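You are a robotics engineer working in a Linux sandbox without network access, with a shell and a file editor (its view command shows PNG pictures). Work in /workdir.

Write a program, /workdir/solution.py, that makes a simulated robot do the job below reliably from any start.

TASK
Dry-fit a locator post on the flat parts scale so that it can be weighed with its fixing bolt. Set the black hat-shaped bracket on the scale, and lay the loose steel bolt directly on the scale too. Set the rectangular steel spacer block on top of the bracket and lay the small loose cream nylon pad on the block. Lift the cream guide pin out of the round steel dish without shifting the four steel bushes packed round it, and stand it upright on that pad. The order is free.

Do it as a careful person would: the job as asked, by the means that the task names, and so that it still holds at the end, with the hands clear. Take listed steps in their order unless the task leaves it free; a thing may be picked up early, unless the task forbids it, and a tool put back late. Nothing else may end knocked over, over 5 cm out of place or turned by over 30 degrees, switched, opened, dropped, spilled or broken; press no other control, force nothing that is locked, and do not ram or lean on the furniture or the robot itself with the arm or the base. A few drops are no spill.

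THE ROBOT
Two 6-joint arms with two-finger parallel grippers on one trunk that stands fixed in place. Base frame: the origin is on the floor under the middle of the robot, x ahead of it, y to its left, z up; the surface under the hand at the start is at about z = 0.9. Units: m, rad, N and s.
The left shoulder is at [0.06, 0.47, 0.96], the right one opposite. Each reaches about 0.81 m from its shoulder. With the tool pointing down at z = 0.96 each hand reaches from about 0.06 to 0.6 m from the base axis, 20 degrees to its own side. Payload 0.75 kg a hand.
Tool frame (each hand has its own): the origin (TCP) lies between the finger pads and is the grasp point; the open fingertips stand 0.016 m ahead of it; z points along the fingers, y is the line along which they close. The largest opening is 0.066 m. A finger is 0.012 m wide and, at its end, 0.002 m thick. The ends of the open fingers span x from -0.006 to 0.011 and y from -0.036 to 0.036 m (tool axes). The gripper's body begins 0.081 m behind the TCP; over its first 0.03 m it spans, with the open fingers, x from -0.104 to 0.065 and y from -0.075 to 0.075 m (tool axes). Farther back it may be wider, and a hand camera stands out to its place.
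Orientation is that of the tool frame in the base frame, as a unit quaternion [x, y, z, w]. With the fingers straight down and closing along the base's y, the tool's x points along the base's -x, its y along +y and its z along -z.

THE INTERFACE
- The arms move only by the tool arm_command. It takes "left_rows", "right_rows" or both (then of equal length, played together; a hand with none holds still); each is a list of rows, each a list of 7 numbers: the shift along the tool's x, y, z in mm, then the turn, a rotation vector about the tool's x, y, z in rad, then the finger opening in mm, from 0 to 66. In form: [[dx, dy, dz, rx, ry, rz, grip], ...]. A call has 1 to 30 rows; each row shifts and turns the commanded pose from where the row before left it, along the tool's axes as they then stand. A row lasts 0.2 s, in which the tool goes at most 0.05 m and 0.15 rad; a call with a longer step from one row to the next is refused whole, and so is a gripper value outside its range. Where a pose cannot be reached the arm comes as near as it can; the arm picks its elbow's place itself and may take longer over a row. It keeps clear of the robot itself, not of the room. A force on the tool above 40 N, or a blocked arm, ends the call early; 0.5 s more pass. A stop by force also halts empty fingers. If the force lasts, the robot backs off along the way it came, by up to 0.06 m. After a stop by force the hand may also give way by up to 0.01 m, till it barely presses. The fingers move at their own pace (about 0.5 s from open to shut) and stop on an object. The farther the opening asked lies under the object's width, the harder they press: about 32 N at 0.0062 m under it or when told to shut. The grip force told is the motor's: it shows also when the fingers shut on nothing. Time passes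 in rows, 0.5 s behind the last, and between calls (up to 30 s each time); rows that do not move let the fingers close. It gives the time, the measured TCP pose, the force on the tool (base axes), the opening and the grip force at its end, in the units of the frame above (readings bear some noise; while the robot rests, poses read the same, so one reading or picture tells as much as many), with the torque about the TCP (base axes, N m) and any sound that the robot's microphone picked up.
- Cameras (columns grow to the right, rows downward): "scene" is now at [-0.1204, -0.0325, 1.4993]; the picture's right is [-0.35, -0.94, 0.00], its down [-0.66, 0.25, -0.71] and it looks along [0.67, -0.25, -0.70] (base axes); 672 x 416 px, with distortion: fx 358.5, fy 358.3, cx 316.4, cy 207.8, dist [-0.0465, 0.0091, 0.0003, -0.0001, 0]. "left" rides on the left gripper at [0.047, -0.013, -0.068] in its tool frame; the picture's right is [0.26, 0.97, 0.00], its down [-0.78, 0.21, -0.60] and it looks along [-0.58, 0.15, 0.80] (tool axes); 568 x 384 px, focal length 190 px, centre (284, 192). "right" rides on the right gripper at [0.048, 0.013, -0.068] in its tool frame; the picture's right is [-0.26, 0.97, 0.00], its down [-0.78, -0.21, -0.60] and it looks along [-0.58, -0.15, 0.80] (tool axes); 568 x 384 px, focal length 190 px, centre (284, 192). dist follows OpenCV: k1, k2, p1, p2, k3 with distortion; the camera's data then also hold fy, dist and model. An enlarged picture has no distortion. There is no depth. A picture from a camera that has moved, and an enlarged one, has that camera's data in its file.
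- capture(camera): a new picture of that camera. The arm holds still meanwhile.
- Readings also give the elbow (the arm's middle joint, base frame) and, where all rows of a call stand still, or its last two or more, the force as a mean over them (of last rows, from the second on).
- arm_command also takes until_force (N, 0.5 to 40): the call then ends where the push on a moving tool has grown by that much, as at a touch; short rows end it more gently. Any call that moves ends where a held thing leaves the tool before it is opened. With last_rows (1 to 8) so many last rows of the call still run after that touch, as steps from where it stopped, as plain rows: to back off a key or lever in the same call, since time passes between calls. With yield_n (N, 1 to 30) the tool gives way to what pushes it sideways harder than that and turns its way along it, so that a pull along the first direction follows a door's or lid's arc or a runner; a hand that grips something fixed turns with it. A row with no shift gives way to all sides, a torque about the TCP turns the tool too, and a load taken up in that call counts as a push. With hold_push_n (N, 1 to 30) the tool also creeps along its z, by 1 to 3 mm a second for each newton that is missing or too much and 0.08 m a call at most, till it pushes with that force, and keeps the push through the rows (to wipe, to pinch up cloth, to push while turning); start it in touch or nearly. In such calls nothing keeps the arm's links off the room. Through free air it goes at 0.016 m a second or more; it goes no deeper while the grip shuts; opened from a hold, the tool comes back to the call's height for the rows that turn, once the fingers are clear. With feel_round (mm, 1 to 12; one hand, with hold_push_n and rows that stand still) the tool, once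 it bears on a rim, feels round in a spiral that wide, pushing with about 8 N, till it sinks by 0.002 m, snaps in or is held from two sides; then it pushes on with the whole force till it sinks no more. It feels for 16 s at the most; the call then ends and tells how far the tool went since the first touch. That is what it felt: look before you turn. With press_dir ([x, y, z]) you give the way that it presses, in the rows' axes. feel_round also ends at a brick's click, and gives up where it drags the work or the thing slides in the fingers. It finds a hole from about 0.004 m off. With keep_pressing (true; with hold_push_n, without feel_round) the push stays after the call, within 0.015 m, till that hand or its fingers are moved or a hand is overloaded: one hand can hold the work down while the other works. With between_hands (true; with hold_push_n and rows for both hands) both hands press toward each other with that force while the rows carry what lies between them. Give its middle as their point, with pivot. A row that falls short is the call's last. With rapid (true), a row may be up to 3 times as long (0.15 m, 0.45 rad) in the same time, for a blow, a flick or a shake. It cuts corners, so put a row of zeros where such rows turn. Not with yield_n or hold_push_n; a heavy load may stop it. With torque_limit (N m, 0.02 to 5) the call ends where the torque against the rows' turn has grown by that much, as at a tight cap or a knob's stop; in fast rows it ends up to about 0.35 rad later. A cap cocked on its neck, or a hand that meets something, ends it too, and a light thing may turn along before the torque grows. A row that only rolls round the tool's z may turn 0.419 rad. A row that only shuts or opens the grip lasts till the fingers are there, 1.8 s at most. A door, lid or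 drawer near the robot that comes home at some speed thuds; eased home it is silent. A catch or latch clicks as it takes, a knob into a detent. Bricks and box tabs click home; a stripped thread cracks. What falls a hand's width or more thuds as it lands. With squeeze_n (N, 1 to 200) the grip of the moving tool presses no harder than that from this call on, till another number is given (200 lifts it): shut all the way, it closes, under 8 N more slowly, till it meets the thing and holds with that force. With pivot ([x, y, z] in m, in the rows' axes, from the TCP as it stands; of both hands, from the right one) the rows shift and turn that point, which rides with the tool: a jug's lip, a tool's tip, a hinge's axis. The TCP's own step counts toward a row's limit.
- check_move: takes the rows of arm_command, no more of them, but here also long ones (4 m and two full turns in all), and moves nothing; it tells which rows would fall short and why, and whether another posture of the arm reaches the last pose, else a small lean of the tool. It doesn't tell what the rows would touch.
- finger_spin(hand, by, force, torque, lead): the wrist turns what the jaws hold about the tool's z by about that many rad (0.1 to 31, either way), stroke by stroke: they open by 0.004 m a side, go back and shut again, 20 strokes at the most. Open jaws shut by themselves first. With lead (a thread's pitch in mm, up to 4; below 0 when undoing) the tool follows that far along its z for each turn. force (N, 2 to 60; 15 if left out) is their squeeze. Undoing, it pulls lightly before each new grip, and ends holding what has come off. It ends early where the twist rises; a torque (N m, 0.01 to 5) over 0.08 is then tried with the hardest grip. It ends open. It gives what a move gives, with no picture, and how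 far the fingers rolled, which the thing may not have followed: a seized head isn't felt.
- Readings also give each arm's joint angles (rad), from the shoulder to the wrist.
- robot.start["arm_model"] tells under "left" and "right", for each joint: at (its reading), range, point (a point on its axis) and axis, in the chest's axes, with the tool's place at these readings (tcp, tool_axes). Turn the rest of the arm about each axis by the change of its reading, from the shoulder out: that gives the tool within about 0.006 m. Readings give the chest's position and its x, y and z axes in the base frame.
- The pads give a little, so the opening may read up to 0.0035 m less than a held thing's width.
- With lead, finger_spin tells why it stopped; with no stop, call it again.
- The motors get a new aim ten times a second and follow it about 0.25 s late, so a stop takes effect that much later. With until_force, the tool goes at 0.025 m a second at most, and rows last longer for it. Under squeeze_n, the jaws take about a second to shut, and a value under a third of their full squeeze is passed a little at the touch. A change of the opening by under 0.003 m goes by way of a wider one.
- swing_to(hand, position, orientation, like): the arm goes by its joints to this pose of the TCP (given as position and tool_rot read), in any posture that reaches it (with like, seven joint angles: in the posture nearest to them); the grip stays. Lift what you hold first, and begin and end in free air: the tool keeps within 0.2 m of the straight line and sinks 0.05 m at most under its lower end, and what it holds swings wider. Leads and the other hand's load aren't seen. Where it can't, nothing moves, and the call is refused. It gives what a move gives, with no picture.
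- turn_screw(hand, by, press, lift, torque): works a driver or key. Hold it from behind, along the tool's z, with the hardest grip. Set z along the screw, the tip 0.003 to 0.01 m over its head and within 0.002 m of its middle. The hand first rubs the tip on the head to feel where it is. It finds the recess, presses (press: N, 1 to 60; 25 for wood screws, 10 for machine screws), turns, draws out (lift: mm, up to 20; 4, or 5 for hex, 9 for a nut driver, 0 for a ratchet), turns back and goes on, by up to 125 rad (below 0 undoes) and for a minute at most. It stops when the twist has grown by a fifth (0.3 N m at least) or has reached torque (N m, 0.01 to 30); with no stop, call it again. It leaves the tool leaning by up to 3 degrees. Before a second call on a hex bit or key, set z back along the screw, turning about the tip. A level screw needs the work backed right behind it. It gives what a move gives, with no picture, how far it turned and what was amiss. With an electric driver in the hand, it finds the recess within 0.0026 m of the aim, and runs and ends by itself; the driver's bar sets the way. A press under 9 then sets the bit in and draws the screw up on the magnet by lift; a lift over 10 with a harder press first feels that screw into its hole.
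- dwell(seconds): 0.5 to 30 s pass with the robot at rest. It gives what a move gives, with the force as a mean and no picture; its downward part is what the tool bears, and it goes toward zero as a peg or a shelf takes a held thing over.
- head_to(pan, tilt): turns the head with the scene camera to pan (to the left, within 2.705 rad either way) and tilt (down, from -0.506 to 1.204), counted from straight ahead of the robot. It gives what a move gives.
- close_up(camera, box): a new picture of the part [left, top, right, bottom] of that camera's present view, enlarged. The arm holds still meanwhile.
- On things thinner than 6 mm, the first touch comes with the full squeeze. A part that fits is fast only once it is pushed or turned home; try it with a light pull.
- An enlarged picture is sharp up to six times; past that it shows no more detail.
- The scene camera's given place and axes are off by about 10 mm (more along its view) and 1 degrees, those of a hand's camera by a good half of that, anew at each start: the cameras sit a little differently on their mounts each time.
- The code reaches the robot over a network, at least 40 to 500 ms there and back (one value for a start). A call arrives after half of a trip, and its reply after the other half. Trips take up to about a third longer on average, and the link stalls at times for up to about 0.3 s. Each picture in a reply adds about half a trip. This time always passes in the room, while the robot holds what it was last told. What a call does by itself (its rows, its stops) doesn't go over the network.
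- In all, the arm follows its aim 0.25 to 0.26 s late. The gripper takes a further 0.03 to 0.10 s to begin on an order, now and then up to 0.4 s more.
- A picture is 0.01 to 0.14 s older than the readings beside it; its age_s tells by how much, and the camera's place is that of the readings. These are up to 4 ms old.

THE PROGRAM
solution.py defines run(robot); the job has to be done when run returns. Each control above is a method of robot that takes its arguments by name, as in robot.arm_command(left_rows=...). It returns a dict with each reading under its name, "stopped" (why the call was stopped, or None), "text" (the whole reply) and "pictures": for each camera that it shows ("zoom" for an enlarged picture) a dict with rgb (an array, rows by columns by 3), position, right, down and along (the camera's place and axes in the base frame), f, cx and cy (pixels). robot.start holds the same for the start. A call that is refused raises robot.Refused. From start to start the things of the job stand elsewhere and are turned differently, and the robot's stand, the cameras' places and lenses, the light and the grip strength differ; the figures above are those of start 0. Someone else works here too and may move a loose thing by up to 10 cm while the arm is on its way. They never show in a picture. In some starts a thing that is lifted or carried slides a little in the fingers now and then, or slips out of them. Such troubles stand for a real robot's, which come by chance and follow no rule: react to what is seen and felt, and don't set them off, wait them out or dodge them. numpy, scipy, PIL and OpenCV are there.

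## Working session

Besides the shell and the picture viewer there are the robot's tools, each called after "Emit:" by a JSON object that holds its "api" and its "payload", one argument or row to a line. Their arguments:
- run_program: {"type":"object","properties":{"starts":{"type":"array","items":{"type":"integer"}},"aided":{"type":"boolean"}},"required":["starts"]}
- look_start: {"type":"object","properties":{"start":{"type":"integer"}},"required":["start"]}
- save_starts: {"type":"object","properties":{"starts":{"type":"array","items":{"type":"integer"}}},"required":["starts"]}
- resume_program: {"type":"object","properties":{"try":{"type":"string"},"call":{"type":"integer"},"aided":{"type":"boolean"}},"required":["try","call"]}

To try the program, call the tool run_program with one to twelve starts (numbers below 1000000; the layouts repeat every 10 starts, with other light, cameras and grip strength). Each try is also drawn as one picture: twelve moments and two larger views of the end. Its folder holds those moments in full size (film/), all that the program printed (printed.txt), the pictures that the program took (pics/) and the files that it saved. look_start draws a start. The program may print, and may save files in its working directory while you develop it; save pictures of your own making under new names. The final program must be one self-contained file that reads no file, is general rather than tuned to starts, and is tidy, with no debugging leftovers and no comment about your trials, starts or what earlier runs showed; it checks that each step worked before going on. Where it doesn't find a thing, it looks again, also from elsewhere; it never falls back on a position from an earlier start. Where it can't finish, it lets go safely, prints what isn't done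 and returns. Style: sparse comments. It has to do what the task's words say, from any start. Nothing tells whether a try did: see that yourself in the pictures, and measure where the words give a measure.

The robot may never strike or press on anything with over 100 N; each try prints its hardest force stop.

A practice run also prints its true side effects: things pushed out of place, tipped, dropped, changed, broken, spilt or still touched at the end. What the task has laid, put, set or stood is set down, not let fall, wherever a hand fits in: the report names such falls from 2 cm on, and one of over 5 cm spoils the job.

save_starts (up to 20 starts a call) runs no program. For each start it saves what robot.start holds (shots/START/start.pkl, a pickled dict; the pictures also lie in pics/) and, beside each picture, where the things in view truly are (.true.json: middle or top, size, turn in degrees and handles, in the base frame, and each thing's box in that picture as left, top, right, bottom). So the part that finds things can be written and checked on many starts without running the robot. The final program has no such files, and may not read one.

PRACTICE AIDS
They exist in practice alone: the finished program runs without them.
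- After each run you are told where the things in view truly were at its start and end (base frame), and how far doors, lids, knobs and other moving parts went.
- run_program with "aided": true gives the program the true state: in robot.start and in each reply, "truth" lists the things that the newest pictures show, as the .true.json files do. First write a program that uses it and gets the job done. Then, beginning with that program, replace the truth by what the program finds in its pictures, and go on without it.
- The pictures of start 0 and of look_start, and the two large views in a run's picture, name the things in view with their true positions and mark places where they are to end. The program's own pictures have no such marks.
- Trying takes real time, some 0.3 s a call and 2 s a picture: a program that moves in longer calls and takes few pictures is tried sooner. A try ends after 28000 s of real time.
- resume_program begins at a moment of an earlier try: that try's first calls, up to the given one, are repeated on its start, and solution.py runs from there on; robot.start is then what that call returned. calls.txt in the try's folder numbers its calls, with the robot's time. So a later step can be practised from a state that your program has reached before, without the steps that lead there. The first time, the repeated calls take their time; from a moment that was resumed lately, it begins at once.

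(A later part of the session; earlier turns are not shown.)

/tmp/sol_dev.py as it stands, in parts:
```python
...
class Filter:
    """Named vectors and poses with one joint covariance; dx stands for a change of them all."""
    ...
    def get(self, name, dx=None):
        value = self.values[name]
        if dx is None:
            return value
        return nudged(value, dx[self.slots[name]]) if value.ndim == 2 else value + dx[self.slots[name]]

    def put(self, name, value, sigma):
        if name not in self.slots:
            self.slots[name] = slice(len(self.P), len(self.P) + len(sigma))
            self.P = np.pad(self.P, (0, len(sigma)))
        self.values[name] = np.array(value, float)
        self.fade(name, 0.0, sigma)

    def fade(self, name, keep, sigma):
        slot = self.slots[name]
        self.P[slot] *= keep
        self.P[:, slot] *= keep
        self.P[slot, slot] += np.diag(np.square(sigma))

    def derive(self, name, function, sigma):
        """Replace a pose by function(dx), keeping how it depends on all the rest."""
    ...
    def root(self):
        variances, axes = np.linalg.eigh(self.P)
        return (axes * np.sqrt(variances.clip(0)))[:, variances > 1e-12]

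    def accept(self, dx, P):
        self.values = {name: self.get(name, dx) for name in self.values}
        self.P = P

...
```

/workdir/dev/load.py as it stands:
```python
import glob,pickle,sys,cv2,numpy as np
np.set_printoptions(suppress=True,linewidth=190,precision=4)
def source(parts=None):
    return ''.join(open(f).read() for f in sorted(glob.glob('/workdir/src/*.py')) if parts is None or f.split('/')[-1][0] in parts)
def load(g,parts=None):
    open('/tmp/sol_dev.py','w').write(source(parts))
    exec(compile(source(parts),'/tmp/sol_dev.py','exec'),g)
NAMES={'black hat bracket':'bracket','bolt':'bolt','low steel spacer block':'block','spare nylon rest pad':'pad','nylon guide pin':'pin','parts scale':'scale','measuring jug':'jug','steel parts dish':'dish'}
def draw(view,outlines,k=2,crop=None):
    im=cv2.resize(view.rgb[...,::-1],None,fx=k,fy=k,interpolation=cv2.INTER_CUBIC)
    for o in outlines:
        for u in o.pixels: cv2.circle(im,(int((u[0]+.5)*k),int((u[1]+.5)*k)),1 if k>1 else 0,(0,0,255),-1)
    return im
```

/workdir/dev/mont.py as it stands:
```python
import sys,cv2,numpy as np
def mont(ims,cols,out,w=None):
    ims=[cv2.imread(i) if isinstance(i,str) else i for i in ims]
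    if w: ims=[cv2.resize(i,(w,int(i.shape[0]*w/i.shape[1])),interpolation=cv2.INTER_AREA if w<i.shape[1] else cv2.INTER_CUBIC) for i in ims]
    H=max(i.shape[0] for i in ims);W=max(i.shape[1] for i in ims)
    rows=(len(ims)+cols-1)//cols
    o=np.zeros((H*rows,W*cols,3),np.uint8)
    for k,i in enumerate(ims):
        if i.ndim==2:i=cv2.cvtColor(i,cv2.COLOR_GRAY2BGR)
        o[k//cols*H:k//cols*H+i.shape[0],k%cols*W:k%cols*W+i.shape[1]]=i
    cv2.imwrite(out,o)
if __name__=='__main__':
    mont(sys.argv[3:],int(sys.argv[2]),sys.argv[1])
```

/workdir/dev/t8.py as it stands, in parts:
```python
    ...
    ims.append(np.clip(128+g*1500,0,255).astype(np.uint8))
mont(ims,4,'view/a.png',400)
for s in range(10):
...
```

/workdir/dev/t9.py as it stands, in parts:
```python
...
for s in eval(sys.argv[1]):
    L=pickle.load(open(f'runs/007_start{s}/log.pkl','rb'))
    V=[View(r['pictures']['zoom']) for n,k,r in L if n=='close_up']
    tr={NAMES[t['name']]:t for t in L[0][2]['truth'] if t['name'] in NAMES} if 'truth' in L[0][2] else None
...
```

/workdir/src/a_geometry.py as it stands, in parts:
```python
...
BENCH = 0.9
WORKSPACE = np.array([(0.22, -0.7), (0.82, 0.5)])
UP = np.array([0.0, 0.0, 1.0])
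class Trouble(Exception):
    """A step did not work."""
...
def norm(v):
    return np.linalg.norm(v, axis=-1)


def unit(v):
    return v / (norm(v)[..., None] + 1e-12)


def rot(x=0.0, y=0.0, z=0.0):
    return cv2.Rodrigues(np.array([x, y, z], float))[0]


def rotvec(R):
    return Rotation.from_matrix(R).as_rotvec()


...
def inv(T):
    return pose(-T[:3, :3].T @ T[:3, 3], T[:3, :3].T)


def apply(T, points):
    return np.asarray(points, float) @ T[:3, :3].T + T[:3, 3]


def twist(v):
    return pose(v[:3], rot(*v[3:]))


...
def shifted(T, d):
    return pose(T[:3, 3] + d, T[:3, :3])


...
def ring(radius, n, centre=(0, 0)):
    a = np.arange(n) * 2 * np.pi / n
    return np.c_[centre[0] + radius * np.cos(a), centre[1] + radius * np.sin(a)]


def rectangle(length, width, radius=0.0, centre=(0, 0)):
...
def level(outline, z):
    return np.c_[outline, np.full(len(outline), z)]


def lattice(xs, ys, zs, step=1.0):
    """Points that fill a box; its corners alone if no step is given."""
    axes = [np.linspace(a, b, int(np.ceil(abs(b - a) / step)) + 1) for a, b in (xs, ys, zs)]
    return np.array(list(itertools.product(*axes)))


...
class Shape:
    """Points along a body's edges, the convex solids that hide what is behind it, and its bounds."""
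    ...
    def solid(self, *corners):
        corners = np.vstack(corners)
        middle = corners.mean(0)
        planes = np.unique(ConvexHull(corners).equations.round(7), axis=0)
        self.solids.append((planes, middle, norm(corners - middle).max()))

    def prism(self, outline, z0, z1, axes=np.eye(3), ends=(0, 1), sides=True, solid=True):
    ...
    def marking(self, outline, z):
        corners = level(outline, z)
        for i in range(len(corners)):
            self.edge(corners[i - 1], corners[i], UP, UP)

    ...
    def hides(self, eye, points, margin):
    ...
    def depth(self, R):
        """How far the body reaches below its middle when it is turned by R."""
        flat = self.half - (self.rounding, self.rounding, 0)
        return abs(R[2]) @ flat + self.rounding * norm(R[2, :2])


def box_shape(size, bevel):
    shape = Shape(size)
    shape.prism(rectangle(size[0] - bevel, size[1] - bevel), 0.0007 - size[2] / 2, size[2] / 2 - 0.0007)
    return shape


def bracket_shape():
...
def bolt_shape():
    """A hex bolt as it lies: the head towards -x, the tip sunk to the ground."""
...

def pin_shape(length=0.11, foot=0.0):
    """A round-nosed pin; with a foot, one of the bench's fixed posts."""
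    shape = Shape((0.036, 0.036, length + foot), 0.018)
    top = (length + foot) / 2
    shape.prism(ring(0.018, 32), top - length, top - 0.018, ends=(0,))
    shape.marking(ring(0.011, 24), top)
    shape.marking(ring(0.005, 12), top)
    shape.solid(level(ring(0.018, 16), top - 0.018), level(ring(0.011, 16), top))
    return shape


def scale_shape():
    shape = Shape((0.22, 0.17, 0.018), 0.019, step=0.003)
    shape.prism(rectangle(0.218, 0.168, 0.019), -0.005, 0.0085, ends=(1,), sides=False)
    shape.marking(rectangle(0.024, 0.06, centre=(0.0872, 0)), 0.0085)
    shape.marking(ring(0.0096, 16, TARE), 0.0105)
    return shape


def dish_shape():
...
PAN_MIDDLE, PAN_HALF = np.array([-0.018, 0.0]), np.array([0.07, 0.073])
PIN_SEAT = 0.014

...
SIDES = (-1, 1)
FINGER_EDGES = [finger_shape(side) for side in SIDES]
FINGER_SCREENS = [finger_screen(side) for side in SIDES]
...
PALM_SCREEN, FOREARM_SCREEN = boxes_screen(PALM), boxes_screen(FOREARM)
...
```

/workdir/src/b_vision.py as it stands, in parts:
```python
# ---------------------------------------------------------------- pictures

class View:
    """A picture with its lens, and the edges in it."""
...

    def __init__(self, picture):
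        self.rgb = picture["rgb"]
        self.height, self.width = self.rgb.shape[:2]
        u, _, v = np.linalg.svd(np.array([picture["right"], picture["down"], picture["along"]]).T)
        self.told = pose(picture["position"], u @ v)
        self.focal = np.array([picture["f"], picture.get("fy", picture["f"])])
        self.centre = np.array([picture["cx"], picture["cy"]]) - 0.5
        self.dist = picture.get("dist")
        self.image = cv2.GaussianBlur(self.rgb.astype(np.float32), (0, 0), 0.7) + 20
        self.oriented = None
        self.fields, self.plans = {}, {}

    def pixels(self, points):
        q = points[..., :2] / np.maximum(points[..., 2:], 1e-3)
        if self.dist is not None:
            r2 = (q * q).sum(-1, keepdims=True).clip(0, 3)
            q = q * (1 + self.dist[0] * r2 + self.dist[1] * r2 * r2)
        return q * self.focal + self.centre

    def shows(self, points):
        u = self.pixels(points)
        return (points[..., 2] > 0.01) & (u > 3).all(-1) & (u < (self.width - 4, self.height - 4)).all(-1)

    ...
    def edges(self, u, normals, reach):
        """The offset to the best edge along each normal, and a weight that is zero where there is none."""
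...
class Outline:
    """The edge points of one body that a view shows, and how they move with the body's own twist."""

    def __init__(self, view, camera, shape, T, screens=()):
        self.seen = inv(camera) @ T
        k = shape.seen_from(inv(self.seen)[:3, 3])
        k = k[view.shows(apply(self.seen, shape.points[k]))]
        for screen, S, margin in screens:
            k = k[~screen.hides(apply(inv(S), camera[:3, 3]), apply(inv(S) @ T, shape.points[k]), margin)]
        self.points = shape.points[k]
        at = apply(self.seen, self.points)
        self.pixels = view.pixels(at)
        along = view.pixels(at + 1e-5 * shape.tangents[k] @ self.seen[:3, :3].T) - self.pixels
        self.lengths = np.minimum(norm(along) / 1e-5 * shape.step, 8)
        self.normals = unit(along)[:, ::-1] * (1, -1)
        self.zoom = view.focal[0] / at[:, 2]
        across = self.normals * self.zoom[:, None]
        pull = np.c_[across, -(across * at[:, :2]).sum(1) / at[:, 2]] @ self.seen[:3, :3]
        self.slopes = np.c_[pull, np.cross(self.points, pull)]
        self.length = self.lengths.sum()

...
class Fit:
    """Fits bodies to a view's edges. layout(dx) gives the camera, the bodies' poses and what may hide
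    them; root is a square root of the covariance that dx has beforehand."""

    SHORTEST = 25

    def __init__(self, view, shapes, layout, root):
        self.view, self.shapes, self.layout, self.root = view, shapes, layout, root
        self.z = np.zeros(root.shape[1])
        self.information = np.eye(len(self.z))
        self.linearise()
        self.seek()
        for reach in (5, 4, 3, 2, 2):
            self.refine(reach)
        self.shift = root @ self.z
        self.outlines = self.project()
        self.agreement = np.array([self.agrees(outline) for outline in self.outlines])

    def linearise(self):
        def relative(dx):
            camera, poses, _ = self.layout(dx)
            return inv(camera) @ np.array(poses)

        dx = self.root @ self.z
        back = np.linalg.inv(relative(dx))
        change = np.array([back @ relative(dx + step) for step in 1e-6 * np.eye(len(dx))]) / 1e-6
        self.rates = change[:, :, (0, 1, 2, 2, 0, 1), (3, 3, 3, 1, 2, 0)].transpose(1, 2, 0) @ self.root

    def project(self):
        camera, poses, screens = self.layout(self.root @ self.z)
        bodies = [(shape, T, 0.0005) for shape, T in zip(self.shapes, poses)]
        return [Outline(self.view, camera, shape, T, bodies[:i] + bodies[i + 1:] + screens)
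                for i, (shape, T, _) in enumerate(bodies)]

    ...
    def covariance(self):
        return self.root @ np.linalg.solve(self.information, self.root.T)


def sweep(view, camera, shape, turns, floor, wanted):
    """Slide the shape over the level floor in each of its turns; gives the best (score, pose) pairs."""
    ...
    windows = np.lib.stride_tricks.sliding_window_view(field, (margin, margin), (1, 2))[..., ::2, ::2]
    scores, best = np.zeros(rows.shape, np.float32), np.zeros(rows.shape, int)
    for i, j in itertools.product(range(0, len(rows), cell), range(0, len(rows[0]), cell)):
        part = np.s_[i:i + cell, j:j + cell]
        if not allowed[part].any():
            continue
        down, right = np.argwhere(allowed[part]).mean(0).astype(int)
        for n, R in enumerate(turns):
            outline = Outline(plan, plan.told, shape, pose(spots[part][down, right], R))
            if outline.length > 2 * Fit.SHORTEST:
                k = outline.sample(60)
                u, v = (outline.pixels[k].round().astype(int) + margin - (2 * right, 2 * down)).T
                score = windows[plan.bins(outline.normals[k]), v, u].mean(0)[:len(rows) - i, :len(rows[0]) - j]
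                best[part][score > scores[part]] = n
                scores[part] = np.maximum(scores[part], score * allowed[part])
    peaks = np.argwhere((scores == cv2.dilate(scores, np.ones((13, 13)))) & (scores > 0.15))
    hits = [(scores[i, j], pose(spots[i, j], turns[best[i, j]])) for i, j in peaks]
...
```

```bash
cd /workdir; python3 - <<'E'
s=open('src/b_vision.py').read()
s=s.replace('''    """Fits bodies to a view's edges. layout(dx) gives the camera, the bodies' poses and what may hide
    them; root is a square root of the covariance that dx has beforehand."""''','''    """Fits bodies to a view's edges. layout(dx) gives their poses in the camera's frame, screens are what
    else may hide them, and root is a square root of the covariance that dx has beforehand."""''')
s=s.replace('''shapes, layout, root):
        self.view, self.shapes, self.layout, self.root = view, shapes, layout, root
''','''shapes, layout, root, screens=()):
        self.view, self.shapes, self.layout, self.root, self.screens = view, shapes, layout, root, list(screens)
''')
s=s.replace('''        def relative(dx):
            camera, poses, _ = self.layout(dx)
            return inv(camera) @ np.array(poses)

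        dx = self.root @ self.z
        back = np.linalg.inv(relative(dx))
        change = np.array([back @ relative(dx + step) for''','''        dx = self.root @ self.z
        back = np.linalg.inv(self.layout(dx))
        change = np.array([back @ self.layout(dx + step) for''')
s=s.replace('''        camera, poses, screens = self.layout(self.root @ self.z)
        bodies = [(shape, T, 0.0005) for shape, T in zip(self.shapes, poses)]
        return [Outline(self.view, camera, shape, T, bodies[:i] + bodies[i + 1:] + screens)''','''        bodies = [(shape, T, 0.0005) for shape, T in zip(self.shapes, self.layout(self.root @ self.z))]
        return [Outline(self.view, shape, T, bodies[:i] + bodies[i + 1:] + self.screens)''')
s=s.replace('''    def __init__(self, view, camera, shape, T, screens=()):
        self.seen = inv(camera) @ T
''','''    def __init__(self, view, shape, seen, screens=()):
        self.seen = seen
''').replace("screen.hides(apply(inv(S), camera[:3, 3]), apply(inv(S) @ T, shape.points[k]), margin)","screen.hides(inv(S)[:3, 3], apply(inv(S) @ seen, shape.points[k]), margin)")
s=s.replace("self.seen)[:3, 3])","seen)[:3, 3])").replace("apply(self.seen, ","apply(seen, ").replace("@ self.seen[:3, :3]","@ seen[:3, :3]")
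s=s.replace("Outline(plan, plan.told, shape, pose(spots[part][down, right], R))","Outline(plan, shape, inv(plan.told) @ pose(spots[part][down, right], R))")
s+='''def tinted_spot(view, camera, shape, wanted):
    """Where on the bench a clear, greenish body stands out most: (score, pose)."""
    tint = np.log(cv2.GaussianBlur(view.image, (0, 0), 3)) @ (-0.7, 1.0, -0.3)
    spots = lattice(*WORKSPACE.T, (BENCH + shape.half[2],) * 2, 0.007)
    spots = spots[wanted(spots) & view.shows(apply(inv(camera), spots))]
    hull = np.r_[level(ring(0.048, 16), -shape.half[2]), level(ring(0.06, 16), shape.half[2])]
    best = (-1, None)
    for spot in spots:
        u = view.pixels(apply(inv(camera), hull + spot))
        u = cv2.convexHull(u.astype(np.float32))[:, 0]
        u = np.vstack([u + share * (np.roll(u, 1, 0) - u) for share in (0, 0.3, 0.6)])
        u = (u + np.multiply.outer(SIDES, 6 * unit(u - u.mean(0)))).astype(int)
        inside, outside = tint[u[..., 1].clip(0, view.height - 1), u[..., 0].clip(0, view.width - 1)]
        score = (inside - outside).clip(-0.015, 0.015).mean()
        if score > best[0]:
            best = (score, pose(spot))
    return best


'''
open('src/b_vision.py','w').write(s)
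s=open('src/a_geometry.py').read()
a=s.index('def pin_shape'); b=s.index('def scale_shape')
s=s[:a]+'''def pin_shape():
    shape = Shape((0.036, 0.036, 0.11), 0.018)
    shape.prism(ring(0.018, 32), -0.055, 0.037, ends=(0,))
    shape.marking(ring(0.011, 24), 0.055)
    shape.marking(ring(0.005, 12), 0.055)
    shape.solid(level(ring(0.018, 16), 0.037), level(ring(0.011, 16), 0.055))
    return shape


def post_shape(top=0.085,collar=0.05,foot=0.012,r=0.018,a=0.03,b=0.07):
    """One of the bench's fixed posts."""
    shape = Shape((0.04, 0.04, 2*top), 0.02, step=0.003)
    shape.prism(ring(r, 32), collar - top, top - 0.018, ends=(0,))
    shape.prism(ring(r, 32), foot - top, collar - top, ends=())
    shape.prism(rectangle(a, b), -top, foot - top)
    shape.marking(ring(0.011, 24), top)
    shape.marking(ring(0.005, 12), top)
    return shape


'''+s[b:]
open('src/a_geometry.py','w').write(s)
E
cat > src/d_arm.py <<'E'
# ---------------------------------------------------------------- arms

UPPER_ARM, LOWER_ARM, HAND = 0.3059, 0.3, 0.2
LONGEST = 0.6
JOINT_RANGE = np.array([(-3.0, -1.7, 0.2, -2.6, 0.22, -2.85), (3.0, 1.15, 2.9, 2.6, 2.1, 2.85)])


class Arm:
    """One arm as its motors tell it: kinematics, and moves that allow for the joints' friction."""

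    def __init__(self, robot, side):
        self.robot, self.side = robot, side
        self.shoulder = np.array(robot.start["chest position"]) + (0.06, 0.47 if side == "left" else -0.47, 0)
        self.note(robot.start)
        self.told_eye = inv(self.pose(self.q)) @ View(robot.start["pictures"][side]).told
        self.eye = self.told_eye
        self.aim = None
        self.grip = WIDEST
        self.bias = np.zeros((2, 6))

    def forearm(self, q):
        upper = 1.375 - q[1]
        lower = upper - q[2] + 0.196
        reach = UPPER_ARM * np.cos(upper) + LOWER_ARM * np.cos(lower)
        rise = UPPER_ARM * np.sin(upper) + LOWER_ARM * np.sin(lower)
        return pose(self.shoulder + (reach * np.cos(q[0]), reach * np.sin(q[0]), rise), rot(z=q[0]) @ rot(y=-lower))

    def pose(self, q):
        T = self.forearm(q)
        R = T[:3, :3] @ rot(x=q[3]) @ rot(y=q[4]) @ rot(x=q[5]) @ rot(y=np.pi / 2)
        return pose(T[:3, 3] + HAND * R[:, 2], R)

    def wrist(self, T):
        return T[..., :3, 3] - HAND * T[..., :3, 2] - self.shoulder

    def joints(self, T):
        x, y, z = np.moveaxis(self.wrist(T), -1, 0)
        span, turn, rise = np.sqrt(x * x + y * y + z * z), np.arctan2(y, x), np.arctan2(z, np.hypot(x, y))
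        upper, lower = (rise + sign * np.arccos(((a * a + span * span - b * b) / (2 * a * span)).clip(-1, 1))
                        for sign, a, b in ((1, UPPER_ARM, LOWER_ARM), (-1, LOWER_ARM, UPPER_ARM)))
        ahead = np.stack([np.cos(turn) * np.cos(lower), np.sin(turn) * np.cos(lower), np.sin(lower)], -1)
        left = np.stack([-np.sin(turn), np.cos(turn), 0 * turn], -1)
        M = np.stack([ahead, left, np.cross(ahead, left)], -2) @ T[..., :3, :3]
        return np.stack([turn, 1.375 - upper, upper - lower + 0.196, np.arctan2(M[..., 1, 2], -M[..., 2, 2]),
                         np.arccos(M[..., 0, 2].clip(-1, 1)), np.arctan2(M[..., 0, 1], -M[..., 0, 0])], -1)

    def strain(self, T):
        """A cost that grows towards the limits of reach and is infinite past them."""
        q, span = self.joints(T), norm(self.wrist(T))
        excess = ((span - 0.56) / 0.03, (0.27 - span) / 0.06, (0.7 - q[..., 4]) / 0.35, (q[..., 4] - 1.8) / 0.3,
                  (abs(q[..., 3]) - 0.8) / 0.8, (abs(q[..., 5]) - 1.4) / 1.2)
        inside = (span < LONGEST) & (span > 0.17) & ((q > JOINT_RANGE[0]) & (q < JOINT_RANGE[1])).all(-1)
        return np.where(inside, (np.clip(excess, 0, None) ** 2).sum(0), np.inf)

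    def note(self, reply):
        R = Rotation.from_quat(reply[self.side + "_tool_rot"]).as_matrix()
        self.q = self.joints(pose(reply[self.side + "_position"], R))
        self.opening = reply[self.side + "_opening"]

    def call(self, control, **arguments):
        try:
            reply = getattr(self.robot, control)(**arguments)
        except self.robot.Refused as refusal:
            raise Trouble(f"the {self.side} arm refused: {refusal}")
        self.note(reply)
        if reply["stopped"]:
            self.aim = None
            raise Trouble(f"the {self.side} arm stopped: {reply['stopped']}")

    def play(self, steps, **options):
        rows = [[*map(float, np.r_[1000 * T[:3, 3], rotvec(T[:3, :3]), 1000 * self.grip])] for T in steps]
        for i in range(0, len(rows), 30):
            self.call("arm_command", **{self.side + "_rows": rows[i:i + 30]}, **options)

    def swing(self, T):
        """The one move to an absolute pose; after it the commanded pose is known again."""
        self.call("swing_to", hand=self.side, position=T[:3, 3].tolist(),
                  orientation=Rotation.from_matrix(T[:3, :3]).as_quat().tolist())
        self.aim = self.joints(T)

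    def fingers(self, opening, squeeze=200):
        self.grip = opening
        self.play([np.eye(4)] * 2, squeeze_n=squeeze)

    def lag(self, q, way):
        """How far the command must lead the joints when they turn the given way."""
        out = norm(self.forearm(q)[:2, 3] - self.shoulder[:2]) - 0.3
        middle = np.array([0, -0.001 - 0.1 * out, -0.004, 0, 0, 0])
        friction = np.array([0.003, 0.012 + 0.039 * out, 0.01, 0.005, 0.005, 0.005])
        return middle + way * friction + np.where(way > 0, *self.bias)

    def drive(self, path, pace, free=True):
        """Go through the joint angles of path at pace metres a row."""
        aims, at, way = [self.aim], self.q, np.zeros(6)
        for q in path:
            moves = abs(q - at) > 0.001
            way = np.where(moves, np.sign(q - at), way)
            aims += [np.where(moves, end + self.lag(end, way), aims[-1]) for end in (at, q)]
            at = np.where(moves, q, at)
        poses = [self.pose(aim) for aim in aims]
        steps = [inv(a) @ b for a, b in zip(poses, poses[1:])]
        lengths = np.array([max(norm(T[:3, 3]) / pace, norm(rotvec(T[:3, :3])) / 0.085) for T in steps])
        # Taking up a joint's slack moves nothing, so it need not be slow.
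        lengths[::2] *= min(1.0, pace / 0.015)
        marks = np.r_[0, np.cumsum(lengths + 1e-9)]
        t = np.linspace(0, 1, int(1.1 * marks[-1]) + 3)
        t = marks[-1] * (t - 0.4 * np.sin(2 * np.pi * t) / (2 * np.pi))
        poses = [self.pose(aim) for aim in np.transpose([np.interp(t, marks, joint) for joint in np.transpose(aims)])]
        self.play([inv(a) @ b for a, b in zip(poses, poses[1:])])
        self.aim = aims[-1]
        if free:
            miss = 0.6 * (at - self.q).clip(-0.015, 0.015)
            self.bias = (self.bias + miss * np.array([way > 0, way < 0])).clip(-0.025, 0.025)


E
cat > src/e_world.py <<'E'
# ---------------------------------------------------------------- the estimate of the scene

SHAPES = dict(scale=scale_shape(), dish=dish_shape(), pin=pin_shape(), post=post_shape(), bracket=bracket_shape(),
              pad=box_shape((0.046, 0.06, 0.014), 0.0003), block=box_shape((0.04, 0.03, 0.016), 0.001),
              bolt=bolt_shape(), jug=Shape((0.226, 0.226, 0.145), 0.113))

HEAD_ERROR = np.array([0.008, 0.008, 0.012, 0.014, 0.014, 0.014])
MOUNT_ERROR = np.array([0.0035, 0.0035, 0.008, 0.006, 0.006, 0.006])
# Six joint offsets, a twist of the tool and the height of the bench.
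ARM_ERROR = np.r_[np.radians([0.8, 1.3, 1.8, 2.5, 1.8, 5.0]), [0.002] * 3, [0.008] * 3, 0.003]
SHAKE = np.array([0.0009] * 3 + [0.005] * 3)
SEEN = 0.5


def lying_flat(shift, turn):
    return np.array([shift, shift, 0.0002, 0.002, 0.002, turn])


class World:
    """Where the things and the hands truly are, as far as the pictures have shown it."""

    def __init__(self, robot):
        self.robot = robot
        self.arms = [Arm(robot, side) for side in ("right", "left")]
        self.head = View(robot.start["pictures"]["scene"])
        self.holders = {}
        self.looked_from = {}
        self.state = Filter()
        self.state.put("head", np.zeros(6), HEAD_ERROR)
        for arm in self.arms:
            self.state.put(arm, np.zeros(13), ARM_ERROR)
            self.state.put((arm, "shake"), np.zeros(6), SHAKE)

    def __contains__(self, name):
        return name in self.holders

    def held(self, arm):
        return next((name for name, holder in self.holders.items() if holder is arm), None)

    def loose(self):
        return [name for name, holder in self.holders.items() if holder is None]

    def place(self, name, dx=None):
        T, arm = self.state.get(name, dx), self.holders[name]
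        return T if arm is None else self.tool(arm, dx) @ T

    def top(self, name):
        T = self.place(name)
        return T[2, 3] + SHAPES[name].depth(T[:3, :3])

    def bottom(self, name):
        return 2 * self.place(name)[2, 3] - self.top(name)

    def tool(self, arm, dx=None):
        error = self.state.get(arm, dx)
        T = arm.pose(arm.q + error[:6]) @ twist(error[6:12] + self.state.get((arm, "shake"), dx))
        return shifted(T, error[12] * UP)

    def goal(self, arm, T):
        """The joint readings at which the tool truly stands at T."""
        error = self.state.get(arm)
        T = shifted(T, -error[12] * UP) @ inv(twist(error[6:12] + self.state.get((arm, "shake"))))
        return arm.joints(T) - error[:6]

    def camera(self, view, dx=None):
        return view.told @ twist(self.state.get("head", dx)) if view.arm is None else self.tool(view.arm, dx) @ view.arm.eye

    def screens(self, view):
        back, found = inv(self.camera(view)), []
        for arm in self.arms:
            T = self.tool(arm)
            margin = 0.0015 if arm is view.arm else 0.012
            found += [(shape, back @ T @ pose((0, side * arm.opening / 2, 0)), margin)
                      for shape, side in zip(FINGER_SCREENS, SIDES)]
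            if arm is not view.arm:
                found += [(PALM_SCREEN, back @ T, margin), (FOREARM_SCREEN, back @ arm.forearm(arm.joints(T)), margin)]
        return found

    def turn_head(self, pan, tilt):
        self.robot.head_to(pan=pan, tilt=tilt)
        self.head = View(self.robot.capture(camera="scene")["pictures"]["scene"])

    def head_view(self, point, spread):
        """An enlarged view of the point; spread is the tangent of half its width."""
        size = np.array([self.head.width, self.head.height])
        half = size * spread * self.head.focal[0] / size[0]
        middle = self.head.pixels(apply(inv(self.camera(self.head)), point)).clip(half, size - half)
        box = np.r_[middle - half, middle + half].round().astype(int).tolist()
        return View(self.robot.close_up(camera="scene", box=box)["pictures"]["zoom"])

    def hand_view(self, arm):
        view = View(self.robot.capture(camera=arm.side)["pictures"][arm.side], arm)
        T = view.told @ inv(arm.told_eye)
        arm.q = arm.joints(T)
        step = inv(self.looked_from.get(arm, T)) @ T
        keep = np.exp(-(norm(step[:3, 3]) + 0.2 * norm(rotvec(step[:3, :3])) + 0.005) / 0.12)
        self.state.values[arm, "shake"] = keep * self.state.get((arm, "shake"))
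        self.state.fade((arm, "shake"), keep, SHAKE * np.sqrt(1 - keep * keep))
        self.looked_from[arm] = T
        return view

    def fit_eye(self, view):
        """Find how the hand's camera sits, from the outlines of the open fingers."""
        arm = view.arm
        fingers = np.array([pose((0, side * arm.opening / 2, 0)) for side in SIDES])
        fit = Fit(view, FINGER_EDGES, lambda dx: inv(arm.told_eye @ twist(dx)) @ fingers, np.diag(MOUNT_ERROR))
        if not (fit.agreement > 0.55).all():
            return False
        arm.eye = arm.told_eye @ twist(fit.shift)
        return True

    def observe(self, view, names=None, least=SEEN):
        """Fit the known things to a view and take in what agrees; gives each one's agreement."""
        back, screens, agreement = inv(self.camera(view)), self.screens(view), {}
        near = [name for name in self.holders if name != "jug"
                and view.shows(apply(back @ self.place(name), SHAPES[name].points)).any()]
        names = [name for name in near if names is None or name in names]
        while names:
            def layout(dx):
                return inv(self.camera(view, dx)) @ np.array([self.place(name, dx) for name in names])

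            others = [(SHAPES[name], back @ self.place(name), 0.002) for name in near if name not in names]
            fit = Fit(view, [SHAPES[name] for name in names], layout, self.state.root(), screens + others)
            agreement.update((name, a) for name, a in zip(names, fit.agreement) if not np.isnan(a))
            if not (fit.agreement < least).any():
                self.state.accept(fit.shift, fit.covariance())
                break
            names.pop(np.nanargmin(fit.agreement))
        return agreement

    def loosen(self, name, sigma):
        self.state.fade(name, 1.0, sigma)

    def suppose(self, name, view, T, sigma):
        """Enter a thing that a view seems to show at T; its place errs as the view's camera does."""
        seen = apply(inv(self.camera(view)), T[:3, 3])

        def along_ray(dx):
            camera = self.camera(view, dx)
            ray = camera[:3, :3] @ seen
            return pose(camera[:3, 3] + ray * (T[2, 3] - camera[2, 3]) / ray[2], T[:3, :3])

        self.state.derive(name, along_ray, sigma)
        self.holders[name] = None

    def forget(self, name):
        self.holders.pop(name, None)

    def take(self, arm, name, sigma):
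        """The fingers have shut on the thing and centred it between them."""
        def in_hand(dx):
            T = inv(self.tool(arm, dx)) @ self.place(name, dx)
            return shifted(T, (0, -T[1, 3], 0))

        self.state.derive(name, in_hand, sigma)
        self.holders[name] = arm

    def set_down(self, name, rest, sigma):
        """The thing has come to lie with the height and tilt of rest, under where it was held."""
        held = self.place(name)

        def settled(dx):
            T = self.place(name, dx)
            turn = rotvec(T[:3, :3] @ held[:3, :3].T)[2]
            return pose((*T[:2, 3], rest[2, 3]), rot(z=turn) @ rest[:3, :3])

        self.state.derive(name, settled, sigma)
        self.holders[name] = None


E
sed -i 's/    def __init__(self, picture):/    def __init__(self, picture, arm=None):\n        self.arm = arm/' src/b_vision.py
sed -i 's/^PIN_SEAT = 0.014/PIN_SEAT = 0.014\nWIDEST = 0.066/' src/a_geometry.py
cat > dev/t10.py <<'E'
import sys,time; sys.path.insert(0,'dev')
from load import *
from mont import mont
from scipy.optimize import least_squares
load(globals(),'abcde')
class R: pass
data=[];ims=[]
for s in (0,1,5,13,14,17):
    L=pickle.load(open(f'runs/007_start{s}/log.pkl','rb'))
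    r=R(); r.start=L[0][2]; w=World(r)
    for a in w.arms: a.note(L[3][2])
    V=[View(r['pictures']['zoom']) for n,k,r in L if n=='close_up']
    tr=pickle.load(open(f'runs/007_start{s}/log.pkl','rb'))[0][2]['truth']
    tr={NAMES[t['name']]:t for t in tr if t['name'] in NAMES}
    for n in ('scale','bracket','pad','block','bolt'):
        t=tr[n]; c=t['centre']; w.state.put(n,pose((c[0],c[1],.9+SHAPES[n].half[2]),rot(z=np.radians(t['yaw']-90*(n=='scale')))),lying_flat(.001,.02)); w.holders[n]=None
    t0=time.time()
    print(s,{k:round(v,2) for k,v in w.observe(V[0]).items()},{k:round(v,2) for k,v in w.observe(V[1]).items()},w.state.get('head'),round(time.time()-t0,1))
    v=V[1]; cam=w.camera(v)
    t0=time.time()
    h=sweep(v,cam,SHAPES['post'],[np.eye(3)],BENCH,lambda p:(p[:,0]>.55)&(p[:,0]<.82)&(p[:,1]>-.6))
    t1=time.time()
    j=tinted_spot(v,cam,SHAPES['jug'],lambda p:p[:,1]<-.3)
    print('  ',[(round(float(a),2),b[:2,3]) for a,b in h[:2]],round(t1-t0,1),j[0],j[1][:2,3],tr['jug']['centre'],round(time.time()-t1,1))
    w.suppose('post',v,h[0][1],lying_flat(.006,.1)); print('  ',w.observe(v,['post'],0),w.place('post')[:3,3])
    o=Outline(v,SHAPES['post'],inv(w.camera(v))@w.place('post'))
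    c=o.pixels.mean(0).astype(int)*3
    im=np.pad(draw(v,[o],3),((300,300),(300,300),(0,0)))
    ims.append(im[c[1]+50:c[1]+530,c[0]+180:c[0]+420])
mont(ims,6,'view/a.png')
E
python3 dev/t10.py
```

```text
0 {'scale': np.float64(0.91), 'bracket': np.float64(0.84), 'pad': np.float64(0.84), 'block': np.float64(0.61), 'bolt': np.float64(0.5)} {'scale': np.float64(1.0), 'bracket': np.float64(0.88), 'pad': np.float64(0.86), 'block': np.float64(0.61), 'bolt': np.float64(0.51)} [ 0.0072 -0.003   0.0018  0.      0.0113  0.0143] 7.9
   [(0.47, array([ 0.655, -0.334])), (0.25, array([ 0.7225, -0.3615]))] 3.8 0.013262273647167068 [ 0.4502 -0.5953] [0.44, -0.58, 0.972] 1.4
   {'post': np.float64(0.7798255327248654)} [ 0.6558 -0.3346  0.985 ]
1 {'scale': np.float64(0.97), 'bracket': np.float64(0.86), 'pad': np.float64(0.94), 'block': np.float64(0.65), 'bolt': np.float64(0.79)} {'scale': np.float64(1.0), 'bracket': np.float64(0.86), 'pad': np.float64(0.87), 'block': np.float64(0.66), 'bolt': np.float64(0.8)} [ 0.0065 -0.0027 -0.0073 -0.0053  0.0172 -0.0127] 3.2
   [(0.49, array([ 0.7056, -0.284 ])), (0.24, array([ 0.7956, -0.314 ]))] 0.9 0.012798309326171882 [ 0.4991 -0.5465] [0.49, -0.53, 0.972] 1.0
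   {'post': np.float64(0.7757187048605837)} [ 0.7049 -0.2849  0.985 ]
5 {'scale': np.float64(0.97), 'bracket': np.float64(0.87), 'pad': np.float64(0.87), 'block': np.float64(0.76), 'bolt': np.float64(0.54)} {'scale': np.float64(1.0), 'bracket': np.float64(0.83), 'pad': np.float64(0.9), 'block': np.float64(0.76), 'bolt': np.float64(0.55)} [ 0.0093 -0.0052  0.0095 -0.0093 -0.0089 -0.0011] 2.5
   [(0.47, array([ 0.6421, -0.329 ])), (0.46, array([ 0.6596, -0.334 ]))] 1.3 0.01370280318790011 [ 0.4502 -0.5953] [0.44, -0.58, 0.972] 1.4
   {'post': np.float64(0.7654527587158455)} [ 0.6559 -0.334   0.985 ]
13 {'scale': np.float64(0.98), 'bracket': np.float64(0.86), 'pad': np.float64(0.93), 'block': np.float64(0.71), 'bolt': np.float64(0.82)} {'scale': np.float64(0.99), 'bracket': np.float64(0.85), 'pad': np.float64(0.93), 'block': np.float64(0.72), 'bolt': np.float64(0.8)} [ 0.0123  0.0051 -0.0198 -0.0235 -0.0116  0.0077] 2.5
   [(0.48, array([ 0.6511, -0.2834])), (0.29, array([ 0.7261, -0.3084]))] 1.0 0.013626821835835766 [ 0.4502 -0.5465] [0.44, -0.53, 0.972] 1.0
   {'post': np.float64(0.7808767504842036)} [ 0.656  -0.2853  0.985 ]
14 {'scale': np.float64(0.92), 'bracket': np.float64(0.81), 'pad': np.float64(0.79), 'block': np.float64(0.66), 'bolt': np.float64(0.59)} {'scale': np.float64(1.0), 'bracket': np.float64(0.82), 'pad': np.float64(0.82), 'block': np.float64(0.64), 'bolt': np.float64(0.59)} [ 0.0053  0.0102 -0.0144 -0.0003  0.0071  0.0046] 2.3
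   [(0.46, array([ 0.6535, -0.3335])), (0.24, array([ 0.7285, -0.3635]))] 1.2 0.013014379254093893 [ 0.4502 -0.5953] [0.44, -0.58, 0.972] 1.4
   {'post': np.float64(0.7662224914667677)} [ 0.6555 -0.3345  0.985 ]
17 {'scale': np.float64(0.95), 'bracket': np.float64(0.82), 'pad': np.float64(0.85), 'block': np.float64(0.75), 'bolt': np.float64(0.61)} {'scale': np.float64(1.0), 'bracket': np.float64(0.81), 'pad': np.float64(0.86), 'block': np.float64(0.74), 'bolt': np.float64(0.59)} [ 0.0082 -0.0076 -0.0025 -0.0116 -0.0086  0.0066] 3.0
   [(0.43, array([ 0.6545, -0.3349])), (0.28, array([ 0.707 , -0.3549]))] 1.3 0.012853167145340537 [ 0.4502 -0.5953] [0.44, -0.58, 0.972] 1.5
   {'post': np.float64(0.7753030104425305)} [ 0.6557 -0.3346  0.985 ]
```

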